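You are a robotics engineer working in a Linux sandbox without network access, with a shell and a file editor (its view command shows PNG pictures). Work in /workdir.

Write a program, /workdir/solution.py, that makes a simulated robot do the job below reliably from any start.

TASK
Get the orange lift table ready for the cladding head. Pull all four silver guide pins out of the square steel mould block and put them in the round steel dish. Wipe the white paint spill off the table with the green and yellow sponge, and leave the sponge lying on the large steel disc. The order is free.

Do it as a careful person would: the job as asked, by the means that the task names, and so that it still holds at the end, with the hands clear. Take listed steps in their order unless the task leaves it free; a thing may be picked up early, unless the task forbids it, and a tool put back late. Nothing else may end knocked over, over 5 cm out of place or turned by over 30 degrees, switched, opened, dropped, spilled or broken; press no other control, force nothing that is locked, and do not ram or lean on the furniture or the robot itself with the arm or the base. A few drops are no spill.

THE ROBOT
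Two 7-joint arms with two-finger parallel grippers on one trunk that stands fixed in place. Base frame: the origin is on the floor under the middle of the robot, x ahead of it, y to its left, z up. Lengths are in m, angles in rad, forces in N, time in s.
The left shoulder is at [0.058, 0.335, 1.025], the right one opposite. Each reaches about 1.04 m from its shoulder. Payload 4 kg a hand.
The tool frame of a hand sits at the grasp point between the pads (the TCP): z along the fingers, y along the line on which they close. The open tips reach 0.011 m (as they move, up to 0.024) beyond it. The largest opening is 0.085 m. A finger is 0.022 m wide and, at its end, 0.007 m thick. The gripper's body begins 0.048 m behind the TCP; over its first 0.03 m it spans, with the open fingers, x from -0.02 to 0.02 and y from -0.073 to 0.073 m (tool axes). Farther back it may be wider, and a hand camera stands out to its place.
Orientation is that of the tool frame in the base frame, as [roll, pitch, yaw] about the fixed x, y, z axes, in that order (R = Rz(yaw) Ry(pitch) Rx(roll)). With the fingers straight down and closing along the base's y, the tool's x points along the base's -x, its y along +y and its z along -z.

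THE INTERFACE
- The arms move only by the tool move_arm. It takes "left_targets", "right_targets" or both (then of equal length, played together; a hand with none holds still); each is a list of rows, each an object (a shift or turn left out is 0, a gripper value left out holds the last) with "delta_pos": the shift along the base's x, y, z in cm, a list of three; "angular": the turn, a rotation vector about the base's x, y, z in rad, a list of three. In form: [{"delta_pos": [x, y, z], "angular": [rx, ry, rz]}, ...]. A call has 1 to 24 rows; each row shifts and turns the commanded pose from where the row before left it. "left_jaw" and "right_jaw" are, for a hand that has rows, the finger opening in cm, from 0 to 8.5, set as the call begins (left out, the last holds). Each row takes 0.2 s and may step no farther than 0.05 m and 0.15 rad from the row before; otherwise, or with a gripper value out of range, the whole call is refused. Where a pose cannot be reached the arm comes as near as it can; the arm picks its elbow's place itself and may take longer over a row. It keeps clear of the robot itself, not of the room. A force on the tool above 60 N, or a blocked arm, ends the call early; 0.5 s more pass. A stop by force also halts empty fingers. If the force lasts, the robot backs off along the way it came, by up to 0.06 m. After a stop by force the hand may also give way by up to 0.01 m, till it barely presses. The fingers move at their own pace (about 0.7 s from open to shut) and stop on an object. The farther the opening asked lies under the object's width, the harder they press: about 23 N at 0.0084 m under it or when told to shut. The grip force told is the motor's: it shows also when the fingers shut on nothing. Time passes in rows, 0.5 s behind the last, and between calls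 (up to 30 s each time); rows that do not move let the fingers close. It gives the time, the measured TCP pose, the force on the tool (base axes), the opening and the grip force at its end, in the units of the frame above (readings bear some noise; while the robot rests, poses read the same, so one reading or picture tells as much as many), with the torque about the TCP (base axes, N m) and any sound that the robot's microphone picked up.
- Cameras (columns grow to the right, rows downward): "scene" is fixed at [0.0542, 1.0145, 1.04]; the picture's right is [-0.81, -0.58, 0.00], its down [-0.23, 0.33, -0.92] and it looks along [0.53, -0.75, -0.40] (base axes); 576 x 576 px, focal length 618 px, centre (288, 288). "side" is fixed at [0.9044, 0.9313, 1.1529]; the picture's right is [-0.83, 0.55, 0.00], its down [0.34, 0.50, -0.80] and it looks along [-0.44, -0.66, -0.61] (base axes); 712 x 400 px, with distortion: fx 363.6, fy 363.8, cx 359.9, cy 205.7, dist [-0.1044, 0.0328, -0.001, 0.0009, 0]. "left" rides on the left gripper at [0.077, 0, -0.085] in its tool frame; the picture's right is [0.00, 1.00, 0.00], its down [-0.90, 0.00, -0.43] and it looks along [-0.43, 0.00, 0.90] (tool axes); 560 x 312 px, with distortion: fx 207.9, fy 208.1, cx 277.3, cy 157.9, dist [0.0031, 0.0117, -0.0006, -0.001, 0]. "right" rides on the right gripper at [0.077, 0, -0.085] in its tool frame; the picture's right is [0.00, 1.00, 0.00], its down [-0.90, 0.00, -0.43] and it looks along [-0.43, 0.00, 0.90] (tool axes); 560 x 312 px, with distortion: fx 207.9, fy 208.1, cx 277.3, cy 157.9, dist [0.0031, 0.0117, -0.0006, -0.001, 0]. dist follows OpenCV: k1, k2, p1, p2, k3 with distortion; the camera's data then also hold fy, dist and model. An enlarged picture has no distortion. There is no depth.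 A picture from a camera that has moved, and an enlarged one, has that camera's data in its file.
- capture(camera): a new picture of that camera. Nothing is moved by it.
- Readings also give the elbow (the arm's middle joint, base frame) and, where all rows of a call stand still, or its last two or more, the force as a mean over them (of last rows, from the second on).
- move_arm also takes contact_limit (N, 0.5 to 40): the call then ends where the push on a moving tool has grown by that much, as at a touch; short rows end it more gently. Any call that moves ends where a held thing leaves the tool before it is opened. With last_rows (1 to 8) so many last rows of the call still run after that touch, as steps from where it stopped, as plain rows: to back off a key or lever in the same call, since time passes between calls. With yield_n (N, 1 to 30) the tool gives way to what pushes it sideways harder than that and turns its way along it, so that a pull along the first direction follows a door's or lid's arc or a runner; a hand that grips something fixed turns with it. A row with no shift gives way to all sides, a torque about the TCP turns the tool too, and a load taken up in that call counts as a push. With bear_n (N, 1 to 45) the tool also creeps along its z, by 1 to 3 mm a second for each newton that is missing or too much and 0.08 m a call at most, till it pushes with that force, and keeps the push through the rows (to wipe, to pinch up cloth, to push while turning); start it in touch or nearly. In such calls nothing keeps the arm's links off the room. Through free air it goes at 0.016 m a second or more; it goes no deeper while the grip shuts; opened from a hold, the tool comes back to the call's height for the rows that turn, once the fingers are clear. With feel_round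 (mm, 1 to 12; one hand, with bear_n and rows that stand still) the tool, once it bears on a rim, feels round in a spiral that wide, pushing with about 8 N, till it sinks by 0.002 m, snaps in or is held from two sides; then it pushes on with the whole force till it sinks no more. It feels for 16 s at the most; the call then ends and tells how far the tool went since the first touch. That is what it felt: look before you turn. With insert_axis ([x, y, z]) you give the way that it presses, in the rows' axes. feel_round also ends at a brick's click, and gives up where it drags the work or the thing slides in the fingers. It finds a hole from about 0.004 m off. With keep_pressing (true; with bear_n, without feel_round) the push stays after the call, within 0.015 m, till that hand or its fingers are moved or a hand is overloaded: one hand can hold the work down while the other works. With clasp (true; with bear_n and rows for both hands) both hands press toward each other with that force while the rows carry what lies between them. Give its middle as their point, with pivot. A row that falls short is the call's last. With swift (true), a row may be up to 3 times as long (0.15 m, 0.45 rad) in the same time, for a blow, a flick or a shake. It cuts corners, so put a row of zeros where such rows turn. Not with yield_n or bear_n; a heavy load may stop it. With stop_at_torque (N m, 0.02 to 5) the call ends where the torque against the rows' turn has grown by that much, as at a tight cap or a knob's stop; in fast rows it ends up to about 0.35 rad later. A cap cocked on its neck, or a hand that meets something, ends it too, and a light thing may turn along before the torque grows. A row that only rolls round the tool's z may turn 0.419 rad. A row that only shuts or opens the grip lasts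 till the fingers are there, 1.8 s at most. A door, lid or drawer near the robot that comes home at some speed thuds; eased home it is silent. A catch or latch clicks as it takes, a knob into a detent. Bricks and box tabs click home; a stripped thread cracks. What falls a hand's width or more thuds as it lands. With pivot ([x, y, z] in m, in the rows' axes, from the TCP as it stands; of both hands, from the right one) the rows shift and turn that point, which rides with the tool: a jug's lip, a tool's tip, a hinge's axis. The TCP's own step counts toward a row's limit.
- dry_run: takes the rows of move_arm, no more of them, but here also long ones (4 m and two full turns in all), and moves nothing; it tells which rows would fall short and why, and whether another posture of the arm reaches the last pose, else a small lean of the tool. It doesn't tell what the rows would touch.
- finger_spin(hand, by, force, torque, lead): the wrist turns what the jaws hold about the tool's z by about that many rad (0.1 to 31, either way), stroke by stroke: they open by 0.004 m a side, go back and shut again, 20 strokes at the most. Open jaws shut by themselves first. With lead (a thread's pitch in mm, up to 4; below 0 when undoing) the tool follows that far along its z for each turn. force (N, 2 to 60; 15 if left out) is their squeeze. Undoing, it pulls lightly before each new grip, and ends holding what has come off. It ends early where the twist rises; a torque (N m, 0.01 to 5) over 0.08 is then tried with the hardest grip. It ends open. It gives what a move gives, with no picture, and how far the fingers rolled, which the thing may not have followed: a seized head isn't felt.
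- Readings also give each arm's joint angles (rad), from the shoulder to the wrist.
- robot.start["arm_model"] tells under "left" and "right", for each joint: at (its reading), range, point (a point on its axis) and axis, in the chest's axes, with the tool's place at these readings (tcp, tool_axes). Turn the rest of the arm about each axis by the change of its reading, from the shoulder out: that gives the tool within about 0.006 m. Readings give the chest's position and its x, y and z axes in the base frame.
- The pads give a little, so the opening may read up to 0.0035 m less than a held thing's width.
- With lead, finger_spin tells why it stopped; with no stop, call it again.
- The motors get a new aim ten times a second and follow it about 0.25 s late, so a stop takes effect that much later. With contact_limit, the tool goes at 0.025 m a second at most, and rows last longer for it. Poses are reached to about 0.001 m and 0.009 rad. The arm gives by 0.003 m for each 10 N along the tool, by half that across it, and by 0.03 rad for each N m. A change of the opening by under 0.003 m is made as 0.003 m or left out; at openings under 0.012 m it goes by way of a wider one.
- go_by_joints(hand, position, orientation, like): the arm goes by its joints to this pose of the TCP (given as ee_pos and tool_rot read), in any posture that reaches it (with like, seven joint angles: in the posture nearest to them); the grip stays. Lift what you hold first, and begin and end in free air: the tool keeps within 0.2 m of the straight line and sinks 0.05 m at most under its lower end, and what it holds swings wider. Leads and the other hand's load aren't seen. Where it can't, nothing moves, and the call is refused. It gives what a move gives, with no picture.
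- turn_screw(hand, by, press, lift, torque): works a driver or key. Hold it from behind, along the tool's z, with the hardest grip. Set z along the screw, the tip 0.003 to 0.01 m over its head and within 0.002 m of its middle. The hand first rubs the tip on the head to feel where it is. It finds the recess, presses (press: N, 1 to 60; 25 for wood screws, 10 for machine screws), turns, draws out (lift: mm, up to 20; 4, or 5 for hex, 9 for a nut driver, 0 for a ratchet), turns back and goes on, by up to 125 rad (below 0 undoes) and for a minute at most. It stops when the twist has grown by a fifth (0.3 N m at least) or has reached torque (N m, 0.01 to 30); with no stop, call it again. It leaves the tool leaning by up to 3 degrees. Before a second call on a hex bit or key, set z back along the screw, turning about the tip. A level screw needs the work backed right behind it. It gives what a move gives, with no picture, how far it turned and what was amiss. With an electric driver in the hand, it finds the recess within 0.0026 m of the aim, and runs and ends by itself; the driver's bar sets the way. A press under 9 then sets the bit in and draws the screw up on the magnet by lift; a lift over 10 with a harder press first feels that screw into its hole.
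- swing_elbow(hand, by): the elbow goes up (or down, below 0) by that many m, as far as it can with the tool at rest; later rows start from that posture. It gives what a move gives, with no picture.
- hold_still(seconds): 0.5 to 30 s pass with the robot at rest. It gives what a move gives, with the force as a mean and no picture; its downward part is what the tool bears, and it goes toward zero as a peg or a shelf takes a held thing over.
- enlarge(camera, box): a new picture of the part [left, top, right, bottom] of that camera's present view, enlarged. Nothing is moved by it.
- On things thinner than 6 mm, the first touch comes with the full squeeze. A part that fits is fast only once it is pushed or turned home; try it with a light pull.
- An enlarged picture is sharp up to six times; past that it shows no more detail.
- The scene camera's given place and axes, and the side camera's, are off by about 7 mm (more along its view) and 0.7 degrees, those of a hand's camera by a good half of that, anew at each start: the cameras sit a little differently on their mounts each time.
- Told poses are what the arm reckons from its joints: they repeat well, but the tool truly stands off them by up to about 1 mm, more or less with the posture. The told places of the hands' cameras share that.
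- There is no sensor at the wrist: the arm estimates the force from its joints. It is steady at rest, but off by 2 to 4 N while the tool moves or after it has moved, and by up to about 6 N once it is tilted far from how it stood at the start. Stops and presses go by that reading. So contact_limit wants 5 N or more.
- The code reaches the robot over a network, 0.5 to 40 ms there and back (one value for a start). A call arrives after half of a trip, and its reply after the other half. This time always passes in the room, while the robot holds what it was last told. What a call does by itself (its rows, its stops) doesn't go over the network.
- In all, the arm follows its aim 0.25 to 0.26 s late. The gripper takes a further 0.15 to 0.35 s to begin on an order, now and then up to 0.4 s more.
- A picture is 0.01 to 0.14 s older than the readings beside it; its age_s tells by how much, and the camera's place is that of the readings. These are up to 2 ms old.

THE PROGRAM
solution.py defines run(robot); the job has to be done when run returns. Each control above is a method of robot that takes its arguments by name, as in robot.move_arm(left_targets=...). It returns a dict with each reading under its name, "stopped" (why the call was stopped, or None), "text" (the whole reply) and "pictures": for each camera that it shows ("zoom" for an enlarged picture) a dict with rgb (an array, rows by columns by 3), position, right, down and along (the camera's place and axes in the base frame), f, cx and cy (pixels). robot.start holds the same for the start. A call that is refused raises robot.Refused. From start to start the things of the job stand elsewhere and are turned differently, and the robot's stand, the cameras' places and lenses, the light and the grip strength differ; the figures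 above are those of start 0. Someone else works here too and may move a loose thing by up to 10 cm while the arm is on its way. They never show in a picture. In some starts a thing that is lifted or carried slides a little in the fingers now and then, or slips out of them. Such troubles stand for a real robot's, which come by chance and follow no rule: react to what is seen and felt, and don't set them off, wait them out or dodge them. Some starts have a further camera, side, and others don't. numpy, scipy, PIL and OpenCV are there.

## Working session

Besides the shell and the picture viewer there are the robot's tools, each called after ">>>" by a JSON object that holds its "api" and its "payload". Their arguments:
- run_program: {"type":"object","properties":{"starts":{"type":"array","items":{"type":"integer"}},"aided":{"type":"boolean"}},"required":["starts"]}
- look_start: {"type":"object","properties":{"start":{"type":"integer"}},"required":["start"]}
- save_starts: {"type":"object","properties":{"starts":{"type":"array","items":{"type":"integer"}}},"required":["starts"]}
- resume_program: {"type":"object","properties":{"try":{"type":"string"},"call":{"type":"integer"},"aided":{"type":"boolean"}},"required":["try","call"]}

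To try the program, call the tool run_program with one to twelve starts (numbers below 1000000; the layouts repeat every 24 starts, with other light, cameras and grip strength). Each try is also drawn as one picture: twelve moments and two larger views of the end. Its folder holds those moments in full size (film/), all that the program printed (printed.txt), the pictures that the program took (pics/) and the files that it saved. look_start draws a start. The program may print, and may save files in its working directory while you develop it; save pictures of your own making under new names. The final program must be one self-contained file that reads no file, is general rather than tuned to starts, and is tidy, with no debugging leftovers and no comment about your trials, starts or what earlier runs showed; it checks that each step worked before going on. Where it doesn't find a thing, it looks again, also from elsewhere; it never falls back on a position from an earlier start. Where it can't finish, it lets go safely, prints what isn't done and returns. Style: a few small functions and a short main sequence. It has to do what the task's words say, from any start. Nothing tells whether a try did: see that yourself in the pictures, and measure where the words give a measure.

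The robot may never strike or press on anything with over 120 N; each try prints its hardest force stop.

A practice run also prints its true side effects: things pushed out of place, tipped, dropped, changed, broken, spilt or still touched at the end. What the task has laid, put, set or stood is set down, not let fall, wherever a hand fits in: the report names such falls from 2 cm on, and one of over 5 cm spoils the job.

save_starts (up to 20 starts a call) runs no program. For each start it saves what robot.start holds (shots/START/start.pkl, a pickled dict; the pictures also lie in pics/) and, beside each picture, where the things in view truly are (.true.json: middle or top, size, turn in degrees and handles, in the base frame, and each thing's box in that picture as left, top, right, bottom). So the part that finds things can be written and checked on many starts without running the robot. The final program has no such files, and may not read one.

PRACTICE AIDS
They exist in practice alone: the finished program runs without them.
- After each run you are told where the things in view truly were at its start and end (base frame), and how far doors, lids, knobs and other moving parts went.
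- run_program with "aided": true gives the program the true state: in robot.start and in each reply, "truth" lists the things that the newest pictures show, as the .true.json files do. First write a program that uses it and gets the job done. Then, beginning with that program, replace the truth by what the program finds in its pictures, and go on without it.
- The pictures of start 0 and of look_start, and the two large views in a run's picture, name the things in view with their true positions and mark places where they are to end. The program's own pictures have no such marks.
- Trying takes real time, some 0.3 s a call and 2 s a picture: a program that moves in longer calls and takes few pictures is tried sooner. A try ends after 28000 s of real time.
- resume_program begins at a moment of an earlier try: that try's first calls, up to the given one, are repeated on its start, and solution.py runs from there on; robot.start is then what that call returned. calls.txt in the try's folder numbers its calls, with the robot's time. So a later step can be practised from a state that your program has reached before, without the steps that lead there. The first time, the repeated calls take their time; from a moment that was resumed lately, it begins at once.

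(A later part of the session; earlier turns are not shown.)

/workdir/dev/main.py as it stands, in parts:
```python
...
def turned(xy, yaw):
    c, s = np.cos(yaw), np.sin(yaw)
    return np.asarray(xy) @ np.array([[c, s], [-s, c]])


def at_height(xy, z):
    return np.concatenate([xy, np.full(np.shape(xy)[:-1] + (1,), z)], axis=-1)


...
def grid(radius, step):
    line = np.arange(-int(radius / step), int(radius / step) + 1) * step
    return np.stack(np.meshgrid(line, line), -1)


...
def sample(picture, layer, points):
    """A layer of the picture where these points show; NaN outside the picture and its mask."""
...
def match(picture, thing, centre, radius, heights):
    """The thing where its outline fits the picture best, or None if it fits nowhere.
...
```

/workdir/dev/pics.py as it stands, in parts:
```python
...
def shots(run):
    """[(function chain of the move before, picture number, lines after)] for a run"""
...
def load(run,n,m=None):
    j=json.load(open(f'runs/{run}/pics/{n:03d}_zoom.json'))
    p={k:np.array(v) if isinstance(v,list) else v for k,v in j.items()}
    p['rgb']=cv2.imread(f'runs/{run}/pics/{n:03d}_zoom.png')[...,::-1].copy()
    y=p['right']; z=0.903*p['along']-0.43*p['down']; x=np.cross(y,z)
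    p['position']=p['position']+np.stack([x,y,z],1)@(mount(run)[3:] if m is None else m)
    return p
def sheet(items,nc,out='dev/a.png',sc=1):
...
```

>>> {"api": "run_program", "payload": {"starts": [96,97,98,100,102,104,109,111,114,118], "aided": true}}

```text
start 96: the program ran to its end; ended at 388 s after 212 calls; force stops 0; side effects: none; picture: runs/012_start96/film.png
truly, at the start (base frame, m): guide pin middle [0.571, 0.312, 0.564], turned -135.0 degrees; steel parts dish middle [0.348, 0.144, 0.536], turned -51.0 degrees; guide pin middle [0.466, 0.196, 0.564], turned -135.0 degrees; guide pin middle [0.672, 0.221, 0.564], turned -135.0 degrees; guide pin middle [0.568, 0.105, 0.564], turned -135.0 degrees; sponge middle [0.67, 0.586, 0.531]; large steel disc middle [0.775, 0.359, 0.526], turned -56.0 degrees; mould block middle [0.569, 0.209, 0.54], turned -132.0 degrees; lift table top middle [0.599, 0.256, 0.507], slid to -0.0 (shut -0.16, open 0.16)
truly, at the end (base frame, m): guide pin middle [0.356, 0.169, 0.538], turned -141.0 degrees; steel parts dish middle [0.348, 0.144, 0.536], turned -52.0 degrees; guide pin middle [0.372, 0.182, 0.538], turned 64.0 degrees; guide pin middle [0.342, 0.134, 0.538], turned -123.0 degrees; guide pin middle [0.317, 0.108, 0.538], turned -126.0 degrees; sponge middle [0.775, 0.359, 0.553]; large steel disc middle [0.775, 0.359, 0.526], turned -56.0 degrees; lift table top middle [0.599, 0.256, 0.507], slid to -0.0 (shut -0.16, open 0.16); mould block middle [0.569, 0.209, 0.54], turned -132.0 degrees
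truly, parts that move: lift table top slides from -160 (shut) to 160 (open) mm: -0 at the start, -0 to -0 on the way, -0 at the end; inner lift cross arm turns from -22 (shut) to 26 (open) degrees: -0 at the start, -0 to -0 on the way, -0 at the end; right screen wing turns from 0 (shut) to 47 (open) degrees: -0 at the start, -0 to -0 on the way, -0 at the end; lowering valve knob turns from 0 (shut) to 90 (open) degrees: 0 at the start, 0 to 0 on the way, 0 at the end; lift pump plunger slides from 0 (shut) to 40 (open) mm: -0 at the start, -0 to -0 on the way, -0 at the end; far outer jack crank turns from 0 (shut) to 1080 (open) degrees: -0 at the start, -0 to -0 on the way, -0 at the end; far inner jack crank turns from 0 (shut) to 1080 (open) degrees: -0 at the start, -0 to -0 on the way, -0 at the end; lift ram rod slides from -80 (shut) to 160 (open) mm: -0 at the start, -0 to -0 on the way, -0 at the end
move_pin: the held thing left the tool
move_pin: the fingers closed on nothing
move_pin: stopped in row 3 (left hand): the held thing left the tool; the commanded pose is now the measured one
move_pin: the held thing left the tool
clear_spill: the held thing left the tool
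Done.

start 97: the program ran to its end; ended at 650 s after 336 calls; force stops 0; side effects: guide pin was let fall 3 cm into its place; picture: runs/012_start97/film.png
truly, at the start (base frame, m): guide pin middle [0.606, 0.348, 0.564], turned -135.0 degrees; steel parts dish middle [0.412, 0.131, 0.536], turned 158.0 degrees; guide pin middle [0.502, 0.232, 0.564], turned -135.0 degrees; guide pin middle [0.707, 0.257, 0.564], turned -135.0 degrees; guide pin middle [0.603, 0.141, 0.564], turned -135.0 degrees; sponge middle [0.64, 0.542, 0.531]; large steel disc middle [0.824, 0.459, 0.526], turned 161.0 degrees; mould block middle [0.605, 0.244, 0.54], turned -132.0 degrees; lift table top middle [0.635, 0.292, 0.507], slid to -0.0 (shut -0.16, open 0.16)
truly, at the end (base frame, m): guide pin middle [0.412, 0.144, 0.539], turned -123.0 degrees; steel parts dish middle [0.412, 0.131, 0.536], turned 158.0 degrees; guide pin middle [0.424, 0.168, 0.539], turned -116.0 degrees; guide pin middle [0.397, 0.104, 0.538], turned -121.0 degrees; guide pin middle [0.586, 0.14, 0.594], turned -138.0 degrees; sponge middle [0.823, 0.459, 0.553]; large steel disc middle [0.824, 0.459, 0.526], turned 161.0 degrees; lift table top middle [0.635, 0.292, 0.507], slid to -0.0 (shut -0.16, open 0.16); mould block middle [0.605, 0.244, 0.54], turned -132.0 degrees
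truly, parts that move: lift table top slides from -160 (shut) to 160 (open) mm: -0 at the start, -0 to -0 on the way, -0 at the end; inner lift cross arm turns from -22 (shut) to 26 (open) degrees: -0 at the start, -0 to -0 on the way, -0 at the end; outer lift cross arm turns from -22 (shut) to 26 (open) degrees: -0 at the start, -0 to -0 on the way, -0 at the end; right screen wing turns from 0 (shut) to 47 (open) degrees: -0 at the start, -0 to -0 on the way, -0 at the end; lowering valve knob turns from 0 (shut) to 90 (open) degrees: 0 at the start, 0 to 0 on the way, 0 at the end; lift ram rod slides from -80 (shut) to 160 (open) mm: -0 at the start, -0 to -0 on the way, -0 at the end; lift pump plunger slides from 0 (shut) to 40 (open) mm: -0 at the start, -0 to -0 on the way, -0 at the end; left screen wing turns from 0 (shut) to 25 (open) degrees: 0 at the start, 0 to 0 on the way, 0 at the end
move_pin: the held thing left the tool
move_pin: the fingers closed on nothing
move_pin: the fingers closed on nothing
move_pin: the fingers closed on nothing
move_pin: the fingers closed on nothing
free_hand: stopped in row 3 (left hand): the held thing left the tool; the commanded pose is now the measured one
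move_pin: the held thing left the tool
move_pin: the fingers closed on nothing
move_pin: stopped in row 3 (left hand): the held thing left the tool; the commanded pose is now the measured one
move_pin: the fingers closed on nothing
move_pin: stopped in row 3 (left hand): the held thing left the tool; the commanded pose is now the measured one
clear_spill: the held thing left the tool
move_pin: the fingers closed on nothing
move_pin: stopped in row 2 (left hand): the held thing left the tool; the commanded pose is now the measured one
move_pin: the fingers closed on nothing
move_pin: the fingers closed on nothing
move_pin: stopped in row 2 (left hand): the held thing left the tool; the commanded pose is now the measured one
Not done: pin 4 into the dish

start 98: the program ran to its end; ended at 332 s after 178 calls; force stops 0; side effects: none; picture: runs/012_start98/film.png
truly, at the start (base frame, m): guide pin middle [0.571, 0.312, 0.564], turned -135.0 degrees; steel parts dish middle [0.336, 0.18, 0.536], turned -135.0 degrees; guide pin middle [0.466, 0.196, 0.564], turned -135.0 degrees; guide pin middle [0.672, 0.221, 0.564], turned -135.0 degrees; guide pin middle [0.568, 0.105, 0.564], turned -135.0 degrees; sponge middle [0.643, 0.565, 0.531]; large steel disc middle [0.797, 0.415, 0.526], turned -21.0 degrees; mould block middle [0.569, 0.209, 0.54], turned -132.0 degrees; lift table top middle [0.599, 0.256, 0.507], slid to -0.0 (shut -0.16, open 0.16)
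truly, at the end (base frame, m): guide pin middle [0.351, 0.186, 0.539], turned -116.0 degrees; steel parts dish middle [0.336, 0.18, 0.536], turned -135.0 degrees; guide pin middle [0.352, 0.226, 0.539], turned -116.0 degrees; guide pin middle [0.326, 0.171, 0.538], turned -119.0 degrees; guide pin middle [0.313, 0.155, 0.538], turned -123.0 degrees; sponge middle [0.795, 0.417, 0.553]; large steel disc middle [0.797, 0.415, 0.526], turned -21.0 degrees; lift table top middle [0.599, 0.256, 0.507], slid to -0.0 (shut -0.16, open 0.16); mould block middle [0.569, 0.209, 0.54], turned -132.0 degrees
truly, parts that move: lift table top slides from -160 (shut) to 160 (open) mm: -0 at the start, -0 to -0 on the way, -0 at the end; inner lift cross arm turns from -22 (shut) to 26 (open) degrees: -0 at the start, -0 to -0 on the way, -0 at the end; outer lift cross arm turns from -22 (shut) to 26 (open) degrees: -0 at the start, -0 to -0 on the way, -0 at the end; right screen wing turns from 0 (shut) to 47 (open) degrees: -0 at the start, -0 to -0 on the way, -0 at the end; lowering valve knob turns from 0 (shut) to 90 (open) degrees: 0 at the start, 0 to 0 on the way, 0 at the end; far inner jack crank turns from 0 (shut) to 1080 (open) degrees: -0 at the start, -0 to -0 on the way, -0 at the end; lift pump plunger slides from 0 (shut) to 40 (open) mm: -0 at the start, -0 to -0 on the way, -0 at the end; far outer jack crank turns from 0 (shut) to 1080 (open) degrees: -0 at the start, -0 to -0 on the way, -0 at the end
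move_pin: the mould block has been moved
move_pin: the held thing left the tool
Done.

start 100: the program ran to its end; ended at 342 s after 181 calls; force stops 0; side effects: none; picture: runs/012_start100/film.png
truly, at the start (base frame, m): guide pin middle [0.571, 0.312, 0.564], turned -135.0 degrees; steel parts dish middle [0.389, 0.293, 0.536], turned -140.0 degrees; guide pin middle [0.466, 0.196, 0.564], turned -135.0 degrees; guide pin middle [0.672, 0.221, 0.564], turned -135.0 degrees; guide pin middle [0.568, 0.105, 0.564], turned -135.0 degrees; sponge middle [0.621, 0.525, 0.531]; large steel disc middle [0.8, 0.33, 0.526], turned 36.0 degrees; mould block middle [0.569, 0.209, 0.54], turned -132.0 degrees; lift table top middle [0.599, 0.256, 0.507], slid to -0.0 (shut -0.16, open 0.16)
truly, at the end (base frame, m): guide pin middle [0.377, 0.261, 0.538], turned -103.0 degrees; steel parts dish middle [0.389, 0.293, 0.536], turned -140.0 degrees; guide pin middle [0.388, 0.336, 0.539], turned 168.0 degrees; guide pin middle [0.381, 0.284, 0.539], turned -96.0 degrees; guide pin middle [0.389, 0.304, 0.539], turned -99.0 degrees; sponge middle [0.799, 0.329, 0.553]; large steel disc middle [0.8, 0.33, 0.526], turned 36.0 degrees; lift table top middle [0.599, 0.256, 0.507], slid to -0.0 (shut -0.16, open 0.16); mould block middle [0.569, 0.209, 0.54], turned -132.0 degrees
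truly, parts that move: lift table top slides from -160 (shut) to 160 (open) mm: -0 at the start, -0 to -0 on the way, -0 at the end; inner lift cross arm turns from -22 (shut) to 26 (open) degrees: -0 at the start, -0 to -0 on the way, -0 at the end; outer lift cross arm turns from -22 (shut) to 26 (open) degrees: -0 at the start, -0 to -0 on the way, -0 at the end; right screen wing turns from 0 (shut) to 47 (open) degrees: -0 at the start, -0 to -0 on the way, -0 at the end; lift pump plunger slides from 0 (shut) to 40 (open) mm: -0 at the start, -0 to -0 on the way, -0 at the end; far inner jack crank turns from 0 (shut) to 1080 (open) degrees: -0 at the start, -0 to -0 on the way, -0 at the end; left screen wing turns from 0 (shut) to 25 (open) degrees: 0 at the start, 0 to 0 on the way, 0 at the end
move_pin: the held thing left the tool
move_pin: the mould block has been moved
Done.

start 102: the program ran to its end; ended at 502 s after 255 calls; force stops 0; side effects: pin was dropped, not set down; pin was dropped, not set down; guide pin was let fall 10 cm into its place; guide pin was let fall 5 cm into its place; picture: runs/012_start102/film.png
truly, at the start (base frame, m): guide pin middle [0.571, 0.312, 0.564], turned -135.0 degrees; steel parts dish middle [0.286, 0.184, 0.536], turned -108.0 degrees; guide pin middle [0.466, 0.196, 0.564], turned -135.0 degrees; guide pin middle [0.672, 0.221, 0.564], turned -135.0 degrees; guide pin middle [0.568, 0.105, 0.564], turned -135.0 degrees; sponge middle [0.627, 0.517, 0.531]; large steel disc middle [0.802, 0.394, 0.526], turned 130.0 degrees; mould block middle [0.569, 0.209, 0.54], turned -132.0 degrees; lift table top middle [0.599, 0.256, 0.507], slid to -0.0 (shut -0.16, open 0.16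)
truly, at the end (base frame, m): guide pin middle [0.286, 0.196, 0.549], turned -148.0 degrees; steel parts dish middle [0.286, 0.184, 0.536], turned -108.0 degrees; guide pin middle [0.301, 0.179, 0.539], turned -141.0 degrees; guide pin middle [0.519, 0.212, 0.574], turned -110.0 degrees; guide pin middle [0.255, 0.154, 0.539], turned -132.0 degrees; sponge middle [0.802, 0.394, 0.553]; large steel disc middle [0.802, 0.394, 0.526], turned 130.0 degrees; lift table top middle [0.599, 0.256, 0.507], slid to -0.0 (shut -0.16, open 0.16); mould block middle [0.569, 0.209, 0.54], turned -132.0 degrees
truly, parts that move: lift table top slides from -160 (shut) to 160 (open) mm: -0 at the start, -0 to -0 on the way, -0 at the end; right screen wing turns from 0 (shut) to 47 (open) degrees: -0 at the start, -0 to -0 on the way, -0 at the end; lift pump plunger slides from 0 (shut) to 40 (open) mm: -0 at the start, -0 to -0 on the way, -0 at the end; left screen wing turns from 0 (shut) to 25 (open) degrees: 0 at the start, 0 to 0 on the way, 0 at the end
move_pin: the held thing left the tool
move_pin: the fingers closed on nothing
move_pin: the fingers closed on nothing
move_pin: the fingers closed on nothing
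move_pin: the fingers closed on nothing
move_pin: the held thing left the tool
clear_spill: the held thing left the tool
Done.

start 104: the program ran to its end; ended at 609 s after 365 calls; force stops 0; side effects: sponge was dropped, not set down; pin was dropped, not set down; guide pin was let fall 10 cm into its place; picture: runs/012_start104/film.png
truly, at the start (base frame, m): guide pin middle [0.606, 0.277, 0.564], turned -135.0 degrees; steel parts dish middle [0.392, 0.235, 0.536], turned 49.0 degrees; guide pin middle [0.502, 0.161, 0.564], turned -135.0 degrees; guide pin middle [0.707, 0.186, 0.564], turned -135.0 degrees; guide pin middle [0.603, 0.07, 0.564], turned -135.0 degrees; sponge middle [0.745, 0.255, 0.531]; large steel disc middle [0.859, 0.398, 0.526], turned -87.0 degrees; mould block middle [0.605, 0.173, 0.54], turned -132.0 degrees; lift table top middle [0.635, 0.221, 0.507], slid to -0.0 (shut -0.16, open 0.16)
truly, at the end (base frame, m): guide pin middle [0.525, 0.277, 0.525], turned -96.0 degrees; steel parts dish middle [0.392, 0.235, 0.536], turned 49.0 degrees; guide pin middle [0.397, 0.281, 0.538], turned 85.0 degrees; guide pin middle [0.411, 0.217, 0.538], turned -104.0 degrees; guide pin middle [0.393, 0.261, 0.538], turned -109.0 degrees; sponge middle [0.493, 0.289, 0.543]; large steel disc middle [0.859, 0.398, 0.526], turned -87.0 degrees; mould block middle [0.605, 0.173, 0.54], turned -132.0 degrees; lift table top middle [0.635, 0.221, 0.507], slid to -0.0 (shut -0.16, open 0.16)
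truly, parts that move: lift table top slides from -160 (shut) to 160 (open) mm: -0 at the start, -0 to -0 on the way, -0 at the end; inner lift cross arm turns from -22 (shut) to 26 (open) degrees: -0 at the start, -0 to -0 on the way, -0 at the end; outer lift cross arm turns from -22 (shut) to 26 (open) degrees: -0 at the start, -0 to -0 on the way, -0 at the end; right screen wing turns from 0 (shut) to 47 (open) degrees: -0 at the start, -0 to -0 on the way, -0 at the end; lowering valve knob turns from 0 (shut) to 90 (open) degrees: 0 at the start, 0 to 0 on the way, 0 at the end; lift ram rod slides from -80 (shut) to 160 (open) mm: -0 at the start, -0 to -0 on the way, -0 at the end
move_pin: the held thing left the tool
move_pin: there is no way to get the hand there
move_pin: there is no way to get the hand there
move_pin: there is no way to get the hand there
move_pin: there is no way to get the hand there
move_pin: the held thing left the tool
clear_spill: some paint is left
clear_spill: some paint is left
clear_spill: the held thing left the tool
clear_spill: there is no way to get the hand there
clear_spill: there is no way to get the hand there
leave_sponge: there is no way to get the hand there
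leave_sponge: there is no way to get the hand there
leave_sponge: there is no way to get the hand there
leave_sponge: there is no way to get the hand there
leave_sponge: there is no way to get the hand there
move_pin: there is no way to get the hand there
move_pin: there is no way to get the hand there
move_pin: there is no way to get the hand there
move_pin: there is no way to get the hand there
move_pin: there is no way to get the hand there
leave_sponge: there is no way to get the hand there
leave_sponge: there is no way to get the hand there
leave_sponge: there is no way to get the hand there
leave_sponge: there is no way to get the hand there
leave_sponge: there is no way to get the hand there
Not done: pin 2 into the dish, leaving the sponge on the disc

start 109: the program ran to its end; ended at 604 s after 322 calls; force stops 6, the hardest at 68 N; side effects: none; picture: runs/012_start109/film.png
truly, at the start (base frame, m): guide pin middle [0.606, 0.277, 0.564], turned -135.0 degrees; steel parts dish middle [0.349, 0.197, 0.536], turned 135.0 degrees; guide pin middle [0.502, 0.161, 0.564], turned -135.0 degrees; guide pin middle [0.707, 0.186, 0.564], turned -135.0 degrees; guide pin middle [0.603, 0.07, 0.564], turned -135.0 degrees; sponge middle [0.657, 0.468, 0.531]; large steel disc middle [0.906, 0.281, 0.526], turned 24.0 degrees; mould block middle [0.605, 0.173, 0.54], turned -132.0 degrees; lift table top middle [0.635, 0.221, 0.507], slid to -0.0 (shut -0.16, open 0.16)
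truly, at the end (base frame, m): guide pin middle [0.332, 0.168, 0.558], turned -101.0 degrees; steel parts dish middle [0.349, 0.196, 0.536], turned 135.0 degrees; guide pin middle [0.359, 0.227, 0.539], turned -117.0 degrees; guide pin middle [0.432, 0.06, 0.525], turned 53.0 degrees; guide pin middle [0.349, 0.204, 0.539], turned -117.0 degrees; sponge middle [0.913, 0.28, 0.553]; large steel disc middle [0.906, 0.281, 0.526], turned 24.0 degrees; lift table top middle [0.635, 0.221, 0.507], slid to -0.0 (shut -0.16, open 0.16); mould block middle [0.605, 0.173, 0.54], turned -132.0 degrees
truly, parts that move: lift table top slides from -160 (shut) to 160 (open) mm: -0 at the start, -0 to -0 on the way, -0 at the end; inner lift cross arm turns from -22 (shut) to 26 (open) degrees: -0 at the start, -0 to -0 on the way, -0 at the end; outer lift cross arm turns from -22 (shut) to 26 (open) degrees: -0 at the start, -0 to -0 on the way, -0 at the end; right screen wing turns from 0 (shut) to 47 (open) degrees: -0 at the start, -0 to -0 on the way, -0 at the end; lift ram rod slides from -80 (shut) to 160 (open) mm: -0 at the start, -0 to -0 on the way, -0 at the end; lift pump plunger slides from 0 (shut) to 40 (open) mm: -0 at the start, -0 to -0 on the way, -0 at the end; left screen wing turns from 0 (shut) to 25 (open) degrees: 0 at the start, 0 to 0 on the way, 0 at the end
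move_pin: the held thing left the tool
move_pin: the held thing left the tool
move_pin: the pin is not to be seen in the dish
move_pin: the pin is not to be seen in the dish
move_pin: the fingers closed on nothing
move_pin: stopped in row 5 (left hand): the force on the tool passed its limit at 66 N (the readings are from after the stop); the commanded pose is now the measured one
clear_spill: the held thing left the tool
move_pin: stopped in row 5 (left hand): the force on the tool passed its limit at 68 N (the readings are from after the stop); the commanded pose is now the measured one
move_pin: stopped in row 5 (left hand): the force on the tool passed its limit at 68 N (the readings are from after the stop); the commanded pose is now the measured one
move_pin: stopped in row 5 (left hand): the force on the tool passed its limit at 67 N (the readings are from after the stop); the commanded pose is now the measured one
move_pin: stopped in row 5 (left hand): the force on the tool passed its limit at 67 N (the readings are from after the stop); the commanded pose is now the measured one
move_pin: stopped in row 5 (left hand): the force on the tool passed its limit at 67 N (the readings are from after the stop); the commanded pose is now the measured one
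Not done: pin 4 into the dish

start 111: the program ran to its end; ended at 558 s after 316 calls; force stops 0; side effects: pin was dropped, not set down; guide pin was let fall 8 cm into its place; picture: runs/012_start111/film.png
truly, at the start (base frame, m): guide pin middle [0.606, 0.348, 0.564], turned -135.0 degrees; steel parts dish middle [0.448, 0.108, 0.536], turned -48.0 degrees; guide pin middle [0.502, 0.232, 0.564], turned -135.0 degrees; guide pin middle [0.707, 0.257, 0.564], turned -135.0 degrees; guide pin middle [0.603, 0.141, 0.564], turned -135.0 degrees; sponge middle [0.629, 0.567, 0.531]; large steel disc middle [0.787, 0.432, 0.526], turned -13.0 degrees; lift table top middle [0.635, 0.292, 0.507], slid to -0.0 (shut -0.16, open 0.16); mould block middle [0.605, 0.244, 0.54], turned -132.0 degrees
truly, at the end (base frame, m): guide pin middle [0.461, 0.135, 0.538], turned -120.0 degrees; steel parts dish middle [0.444, 0.106, 0.536], turned -49.0 degrees; guide pin middle [0.491, 0.176, 0.525], turned -137.0 degrees; guide pin middle [0.441, 0.102, 0.539], turned -128.0 degrees; guide pin middle [0.423, 0.082, 0.539], turned -124.0 degrees; sponge middle [0.787, 0.434, 0.553]; large steel disc middle [0.787, 0.432, 0.526], turned -13.0 degrees; lift table top middle [0.635, 0.292, 0.507], slid to -0.0 (shut -0.16, open 0.16); mould block middle [0.605, 0.244, 0.54], turned -132.0 degrees
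truly, parts that move: lift table top slides from -160 (shut) to 160 (open) mm: -0 at the start, -0 to -0 on the way, -0 at the end; inner lift cross arm turns from -22 (shut) to 26 (open) degrees: -0 at the start, -0 to -0 on the way, -0 at the end; outer lift cross arm turns from -22 (shut) to 26 (open) degrees: -0 at the start, -0 to -0 on the way, -0 at the end; right screen wing turns from 0 (shut) to 47 (open) degrees: -0 at the start, -0 to -0 on the way, -0 at the end; far inner jack crank turns from 0 (shut) to 1080 (open) degrees: -0 at the start, -0 to -0 on the way, -0 at the end; lift ram rod slides from -80 (shut) to 160 (open) mm: -0 at the start, -0 to -0 on the way, -0 at the end; lift pump plunger slides from 0 (shut) to 40 (open) mm: -0 at the start, -0 to -0 on the way, -0 at the end; left screen wing turns from 0 (shut) to 25 (open) degrees: 0 at the start, 0 to 0 on the way, 0 at the end
move_pin: the held thing left the tool
move_pin: there is no way to get the hand there
move_pin: there is no way to get the hand there
move_pin: there is no way to get the hand there
move_pin: there is no way to get the hand there
move_pin: the held thing left the tool
move_pin: the pin 3 did not come along
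move_pin: the mould block has been moved
move_pin: stopped in row 9 (left hand): the force on the tool changed by as much as was asked; the commanded pose now lies on the row's line, as far along as the tool got
move_pin: there is no way to get the hand there
move_pin: there is no way to get the hand there
clear_spill: the held thing left the tool
move_pin: there is no way to get the hand there
move_pin: there is no way to get the hand there
move_pin: there is no way to get the hand there
move_pin: there is no way to get the hand there
move_pin: the fingers closed on nothing
Not done: pin 3 into the dish

start 114: the program ran to its end; ended at 509 s after 276 calls; force stops 0; side effects: guide pin was let fall 5 cm into its place; picture: runs/012_start114/film.png
truly, at the start (base frame, m): guide pin middle [0.571, 0.312, 0.564], turned -135.0 degrees; steel parts dish middle [0.319, 0.132, 0.536], turned 124.0 degrees; guide pin middle [0.466, 0.196, 0.564], turned -135.0 degrees; guide pin middle [0.672, 0.221, 0.564], turned -135.0 degrees; guide pin middle [0.568, 0.105, 0.564], turned -135.0 degrees; sponge middle [0.607, 0.545, 0.531]; large steel disc middle [0.81, 0.398, 0.526], turned -128.0 degrees; mould block middle [0.569, 0.209, 0.54], turned -132.0 degrees; lift table top middle [0.599, 0.256, 0.507], slid to -0.0 (shut -0.16, open 0.16)
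truly, at the end (base frame, m): guide pin middle [0.323, 0.13, 0.538], turned -136.0 degrees; steel parts dish middle [0.319, 0.132, 0.536], turned 124.0 degrees; guide pin middle [0.337, 0.166, 0.538], turned -119.0 degrees; guide pin middle [0.398, 0.108, 0.525], turned -95.0 degrees; guide pin middle [0.292, 0.106, 0.538], turned -131.0 degrees; sponge middle [0.806, 0.4, 0.553]; large steel disc middle [0.81, 0.398, 0.526], turned -128.0 degrees; lift table top middle [0.599, 0.256, 0.507], slid to -0.0 (shut -0.16, open 0.16); mould block middle [0.569, 0.209, 0.54], turned -132.0 degrees
truly, parts that move: lift table top slides from -160 (shut) to 160 (open) mm: -0 at the start, -0 to -0 on the way, -0 at the end; inner lift cross arm turns from -22 (shut) to 26 (open) degrees: -0 at the start, -0 to -0 on the way, -0 at the end; outer lift cross arm turns from -22 (shut) to 26 (open) degrees: -0 at the start, -0 to -0 on the way, -0 at the end; right screen wing turns from 0 (shut) to 47 (open) degrees: -0 at the start, -0 to -0 on the way, -0 at the end; lowering valve knob turns from 0 (shut) to 90 (open) degrees: 0 at the start, 0 to 0 on the way, 0 at the end; far inner jack crank turns from 0 (shut) to 1080 (open) degrees: -0 at the start, -0 to -0 on the way, -0 at the end; lift ram rod slides from -80 (shut) to 160 (open) mm: -0 at the start, -0 to -0 on the way, -0 at the end; far outer jack crank turns from 0 (shut) to 1080 (open) degrees: -0 at the start, -0 to -0 on the way, -0 at the end
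move_pin: the held thing left the tool
move_pin: the mould block has been moved
move_pin: the held thing left the tool
move_pin: there is no way to get the hand there
move_pin: there is no way to get the hand there
move_pin: there is no way to get the hand there
move_pin: there is no way to get the hand there
clear_spill: the held thing left the tool
move_pin: there is no way to get the hand there
move_pin: there is no way to get the hand there
move_pin: there is no way to get the hand there
move_pin: there is no way to get the hand there
move_pin: there is no way to get the hand there
Not done: pin 4 into the dish

start 118: the program ran to its end; ended at 551 s after 311 calls; force stops 0; side effects: guide pin was let fall 4 cm into its place; picture: runs/012_start118/film.png
truly, at the start (base frame, m): guide pin middle [0.606, 0.348, 0.564], turned -135.0 degrees; steel parts dish middle [0.396, 0.151, 0.536], turned 45.0 degrees; guide pin middle [0.502, 0.232, 0.564], turned -135.0 degrees; guide pin middle [0.707, 0.257, 0.564], turned -135.0 degrees; guide pin middle [0.603, 0.141, 0.564], turned -135.0 degrees; sponge middle [0.74, 0.576, 0.531]; large steel disc middle [0.944, 0.377, 0.526], turned -5.0 degrees; lift table top middle [0.635, 0.292, 0.507], slid to -0.0 (shut -0.16, open 0.16); mould block middle [0.605, 0.244, 0.54], turned -132.0 degrees
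truly, at the end (base frame, m): guide pin middle [0.396, 0.163, 0.538], turned -122.0 degrees; steel parts dish middle [0.396, 0.151, 0.536], turned 45.0 degrees; guide pin middle [0.401, 0.186, 0.538], turned -111.0 degrees; guide pin middle [0.642, 0.268, 0.574], turned -170.0 degrees; guide pin middle [0.377, 0.126, 0.538], turned -120.0 degrees; sponge middle [0.944, 0.378, 0.553]; large steel disc middle [0.944, 0.377, 0.526], turned -5.0 degrees; lift table top middle [0.635, 0.292, 0.507], slid to -0.0 (shut -0.16, open 0.16); mould block middle [0.605, 0.244, 0.54], turned -132.0 degrees
truly, parts that move: lift table top slides from -160 (shut) to 160 (open) mm: -0 at the start, -0 to -0 on the way, -0 at the end; inner lift cross arm turns from -22 (shut) to 26 (open) degrees: -0 at the start, -0 to -0 on the way, -0 at the end; outer lift cross arm turns from -22 (shut) to 26 (open) degrees: -0 at the start, -0 to -0 on the way, -0 at the end; right screen wing turns from 0 (shut) to 47 (open) degrees: -0 at the start, -0 to -0 on the way, -0 at the end; lowering valve knob turns from 0 (shut) to 90 (open) degrees: 0 at the start, 0 to 0 on the way, 0 at the end; lift pump plunger slides from 0 (shut) to 40 (open) mm: -0 at the start, -0 to -0 on the way, -0 at the end; left screen wing turns from 0 (shut) to 25 (open) degrees: 0 at the start, 0 to 0 on the way, 0 at the end; lift ram rod slides from -80 (shut) to 160 (open) mm: -0 at the start, -0 to -0 on the way, -0 at the end
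move_pin: the held thing left the tool
move_pin: the pin is not to be seen in the dish
move_pin: the pin is not to be seen in the dish
move_pin: the pin is not to be seen in the dish
move_pin: the pin is not to be seen in the dish
move_pin: the pin is not to be seen in the dish
move_pin: the pin is not to be seen in the dish
move_pin: the pin is not to be seen in the dish
move_pin: the pin is not to be seen in the dish
move_pin: the pin is not to be seen in the dish
Not done: pin 4 into the dish
```

```bash
cd /workdir; cat > dev/tr.py <<'E'
import sys,re
run=sys.argv[1]; L=open(f'runs/{run}/trace.txt').read().split('\n')
pat=sys.argv[2] if len(sys.argv)>2 else r'DROP|TROUBLE|match pin \[|dish change|FAKE|take<pick|come_round<pick.*contact|pin light'
lo,hi=(int(sys.argv[3]),int(sys.argv[4])) if len(sys.argv)>3 else (0,9999)
n=0; last=''
for l in L:
    m=re.match(r'#(\d+)',l)
    if m: n=int(m[1])
    if lo<=n<=hi and re.search(pat,l):
        l=re.sub(r'\s+',' ',l)[:190]
        print(('' if m else f'({n}) ')+l)
E
python dev/tr.py 012_start97 'DROP|TROUBLE|match pin \[|dish change|take<pick' 0 110; echo; python dev/tr.py 012_start102 'DROP|TROUBLE|match pin \[|dish change|take<pick' 0 150; grep -h 'dish change' runs/012*/trace.txt | sort | uniq -c | awk '{print $5,$4,$6}' | sort -n | tr '\n' ' '; grep -h 'pin light' runs/012*/trace.txt | awk '{print $3}' | sort -n | tr '\n' ' '
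```

```text
(41) dish change [0.137, 0.094, 0.073]
(52) DROP at [0.583 0.1416 0.6583] [('guide ', [0.606, 0.348, 0.564], 0), ('guide ', [0.423, 0.166, 0.538], 87), ('guide ', [0.707, 0.257, 0.564], 0), ('guide ', [0.586, 0.14, 0.594], 0), ('spong
(52) TROUBLE move_pin the held thing left the tool
(56) match pin [0.5826 0.1513 0.5715 1.4706] 0.133 0.129
(60) match pin [0.5728 0.127 0.5215 1.7818] 0.46 0.465
(62) match pin [0.5695 0.1034 0.5215 1.0181] 0.774 0.761
(64) match pin [0.5296 0.0773 0.5215 2.1066] 0.005 0.005
(64) match pin [0.5459 0.0877 0.5705 0. ] 0.008 0.008
(68) TROUBLE move_pin the fingers closed on nothing
(73) match pin [0.6 0.2842 0.5715 0.8627] 0.126 0.127
(77) match pin [0.5964 0.1088 0.5215 0.0713] 0.457 0.445
(79) match pin [0.5692 0.1035 0.5215 0.9975] 0.767 0.753
(81) match pin [0.5352 0.0935 0.5215 2.1039] 0.004 0.004
(81) match pin [0.533 0.0816 0.5705 0. ] 0.007 0.007
(85) TROUBLE move_pin the fingers closed on nothing
(90) match pin [0.5998 0.2816 0.5715 0.8528] 0.127 0.127
(94) match pin [0.5966 0.1105 0.5215 0.147 ] 0.425 0.441
(96) match pin [0.568 0.1029 0.5215 1.0825] 0.779 0.777
(98) match pin [0.5255 0.0837 0.5215 2.1089] 0.004 0.004
(98) match pin [0.5455 0.0878 0.5705 0. ] 0.007 0.007
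(102) TROUBLE move_pin the fingers closed on nothing
(107) match pin [0.5995 0.2818 0.5715 0.8637] 0.128 0.128

(35) DROP at [0.3639 0.1819 0.6651] [('guide ', [0.571, 0.312, 0.564], 0), ('guide ', [0.276, 0.183, 0.539], 87), ('guide ', [0.672, 0.221, 0.564], 0), ('guide ', [0.568, 0.105, 0.564], 0), ('spo
(35) TROUBLE move_pin the held thing left the tool
(39) match pin [0.5462 0.1172 0.5728 1.4675] 0.154 0.155
(43) match pin [0.5212 0.3636 0.5228 3.0907] 0.393 0.386
(45) match pin [0.5233 0.3669 0.5228 3.1291] 0.396 0.389
(47) match pin [0.5823 0.4385 0.5228 1.5204] 0.506 0.498
(49) match pin [0.5761 0.442 0.5228 2.0634] 0.401 0.4
(49) match pin [0.5807 0.4264 0.5718 0. ] 0.345 0.345
(53) TROUBLE move_pin the fingers closed on nothing
(58) match pin [0.5451 0.1171 0.5728 1.4364] 0.142 0.143
(62) match pin [0.4487 0.4126 0.5228 0.7833] 0.829 0.819
(64) match pin [0.4906 0.3981 0.5228 1.3927] 0.343 0.348
(64) match pin [0.4882 0.4354 0.5718 0. ] 0.303 0.294
(68) TROUBLE move_pin the fingers closed on nothing
(73) match pin [0.5682 0.2494 0.5728 0.8211] 0.141 0.139
(77) match pin [0.4498 0.4138 0.5228 0.7799] 0.782 0.787
(79) match pin [0.4939 0.4298 0.5228 1.5316] 0.336 0.338
(79) match pin [0.4842 0.3869 0.5718 0. ] 0.292 0.292
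(83) TROUBLE move_pin the fingers closed on nothing
(88) match pin [0.5457 0.1174 0.5728 1.4565] 0.148 0.149
(92) match pin [0.45 0.4101 0.5228 0.7777] 0.769 0.764
(94) match pin [0.4941 0.429 0.5228 1.5544] 0.325 0.325
(94) match pin [0.4845 0.3862 0.5718 0. ] 0.292 0.291
(98) TROUBLE move_pin the fingers closed on nothing
(118) dish change [0.501, 0.431, 0.36]
(137) dish change [0.316, 0.244, 0.217]
(148) DROP at [0.5529 0.2076 0.6624] [('guide ', [0.286, 0.196, 0.549], 64), ('guide ', [0.302, 0.179, 0.539], 87), ('guide ', [0.519, 0.212, 0.574], 85), ('guide ', [0.255, 0.154, 0.539], 87), ('
(148) TROUBLE move_pin the held thing left the tool
0.0, [0.005, 0.0] 0.001, [0.007, 0.0] 0.001, [0.011, 0.0] 0.002, [0.019, 0.0] 0.002, [0.024, 0.0] 0.002, [0.044, 0.0] 0.005, [0.019, 0.001] 0.011, [0.035, 0.002] 0.012, [0.046, 0.003] 0.016, [0.053, 0.004] 0.022, [0.107, 0.006] 0.039, [0.078, 0.029] 0.056, [0.087, 0.04] 0.068, [0.118, 0.042] 0.086, [0.166, 0.049] 0.087, [0.126, 0.062] 0.089, [0.118, 0.07] 0.092, [0.111, 0.082] 0.092, [0.132, 0.072] 0.094, [0.137, 0.073] 0.102, [0.15, 0.086] 0.105, [0.125, 0.092] 0.105, [0.128, 0.09] 0.111, [0.141, 0.091] 0.114, [0.14, 0.098] 0.115, [0.15, 0.094] 0.119, [0.146, 0.101] 0.136, [0.187, 0.1] 0.139, [0.197, 0.093] 0.151, [0.198, 0.115] 0.161, [0.206, 0.123] 0.169, [0.217, 0.123] 0.169, [0.261, 0.131] 0.183, [0.223, 0.162] 0.186, [0.223, 0.154] 0.186, [0.227, 0.159] 0.194, [0.327, 0.135] 0.228, [0.28, 0.193] 0.228, [0.32, 0.154] 0.244, [0.316, 0.217] 0.247, [0.288, 0.217] 0.312, [0.372, 0.265] 0.337, [0.433, 0.275] 0.431, [0.501, 0.36] 0.438, [0.525, 0.358] -1.228 -1.22 -1.219 -1.215 -1.199 -1.175 -1.139 -1.099 -1.094 -1.017 -0.983 -0.964 -0.949 -0.937 -0.933 -0.911 -0.88 -0.872 -0.856 -0.843 -0.83 -0.816 -0.811 -0.79 -0.784 -0.779 -0.776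 -0.752 -0.742 -0.738 -0.737 -0.731 -0.703 -0.694 -0.691 -0.689 -0.684 -0.684 -0.633 -0.612 -0.61 -0.589 -0.577 -0.574 -0.56 -0.552 -0.541 -0.532 -0.523 -0.518 -0.508 -0.505 -0.501 -0.499 -0.496 -0.491 -0.483 -0.478 -0.478 -0.475 -0.463 -0.462 -0.441 -0.44 -0.432 -0.41 -0.402 -0.383 -0.38 -0.373 -0.219 0.001 0.003 0.003 0.004 0.006 0.015 0.02 0.022 0.026 0.029 0.029 0.029 0.031 0.032 0.033 0.035 0.037 0.039 0.043 0.046 0.047 0.047 0.047 0.051 0.052 0.052 0.055 0.057 0.058 0.064 0.064 0.066 0.066 0.073 0.074 0.077 0.088 0.093 0.097 0.104 
```

```bash
cd /workdir; cat > dev/st.py <<'E'
import sys; sys.path.insert(0,'dev')
import builtins; builtins.TRACE=lambda *a: None
from main import *
import pics as P, re
items=[]
for run in sys.argv[3:]:
    k=0; prev=None
    for fn,n,after in P.shots(run):
        ms=[a for a in after if a.startswith('match pin [')]
        if not ms: continue
        vs=[(np.array([float(x) for x in re.search(r'\[(.*?)\]',a)[1].split()]),float(a.split()[-2])) for a in ms]
        v,sc=max(vs,key=lambda x:x[1])
        if sc<0.3 or (prev is not None and np.linalg.norm(prev-v[:2])<0.002) or 'overviews' in fn: continue
        prev=v[:2]
        p=P.load(run,n); xy=v[:2]+grid(0.07,0.0006)
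        a=np.nan_to_num(np.stack([sample(p,p['rgb'][...,c].astype('f4'),at_height(xy,v[2])) for c in range(3)],-1)).astype('u1').copy()
        e=[(turned([d,0],v[3])/0.0006+116).astype(int) for d in (-0.029,0.029)]
        cv2.line(a,tuple(map(int,e[0])),tuple(map(int,e[1])),(0,255,0),1)
        items.append((f'{run[9:]}:{n} z{v[2]:.3f} '+' '.join(f'{s:.2f}' for _,s in vs),a)); k+=1
        if k>=int(sys.argv[2]): break
P.sheet(items,int(sys.argv[1]))
E
python dev/st.py 7 5 $(ls runs | grep 012_)
```

```text
(no output)
```

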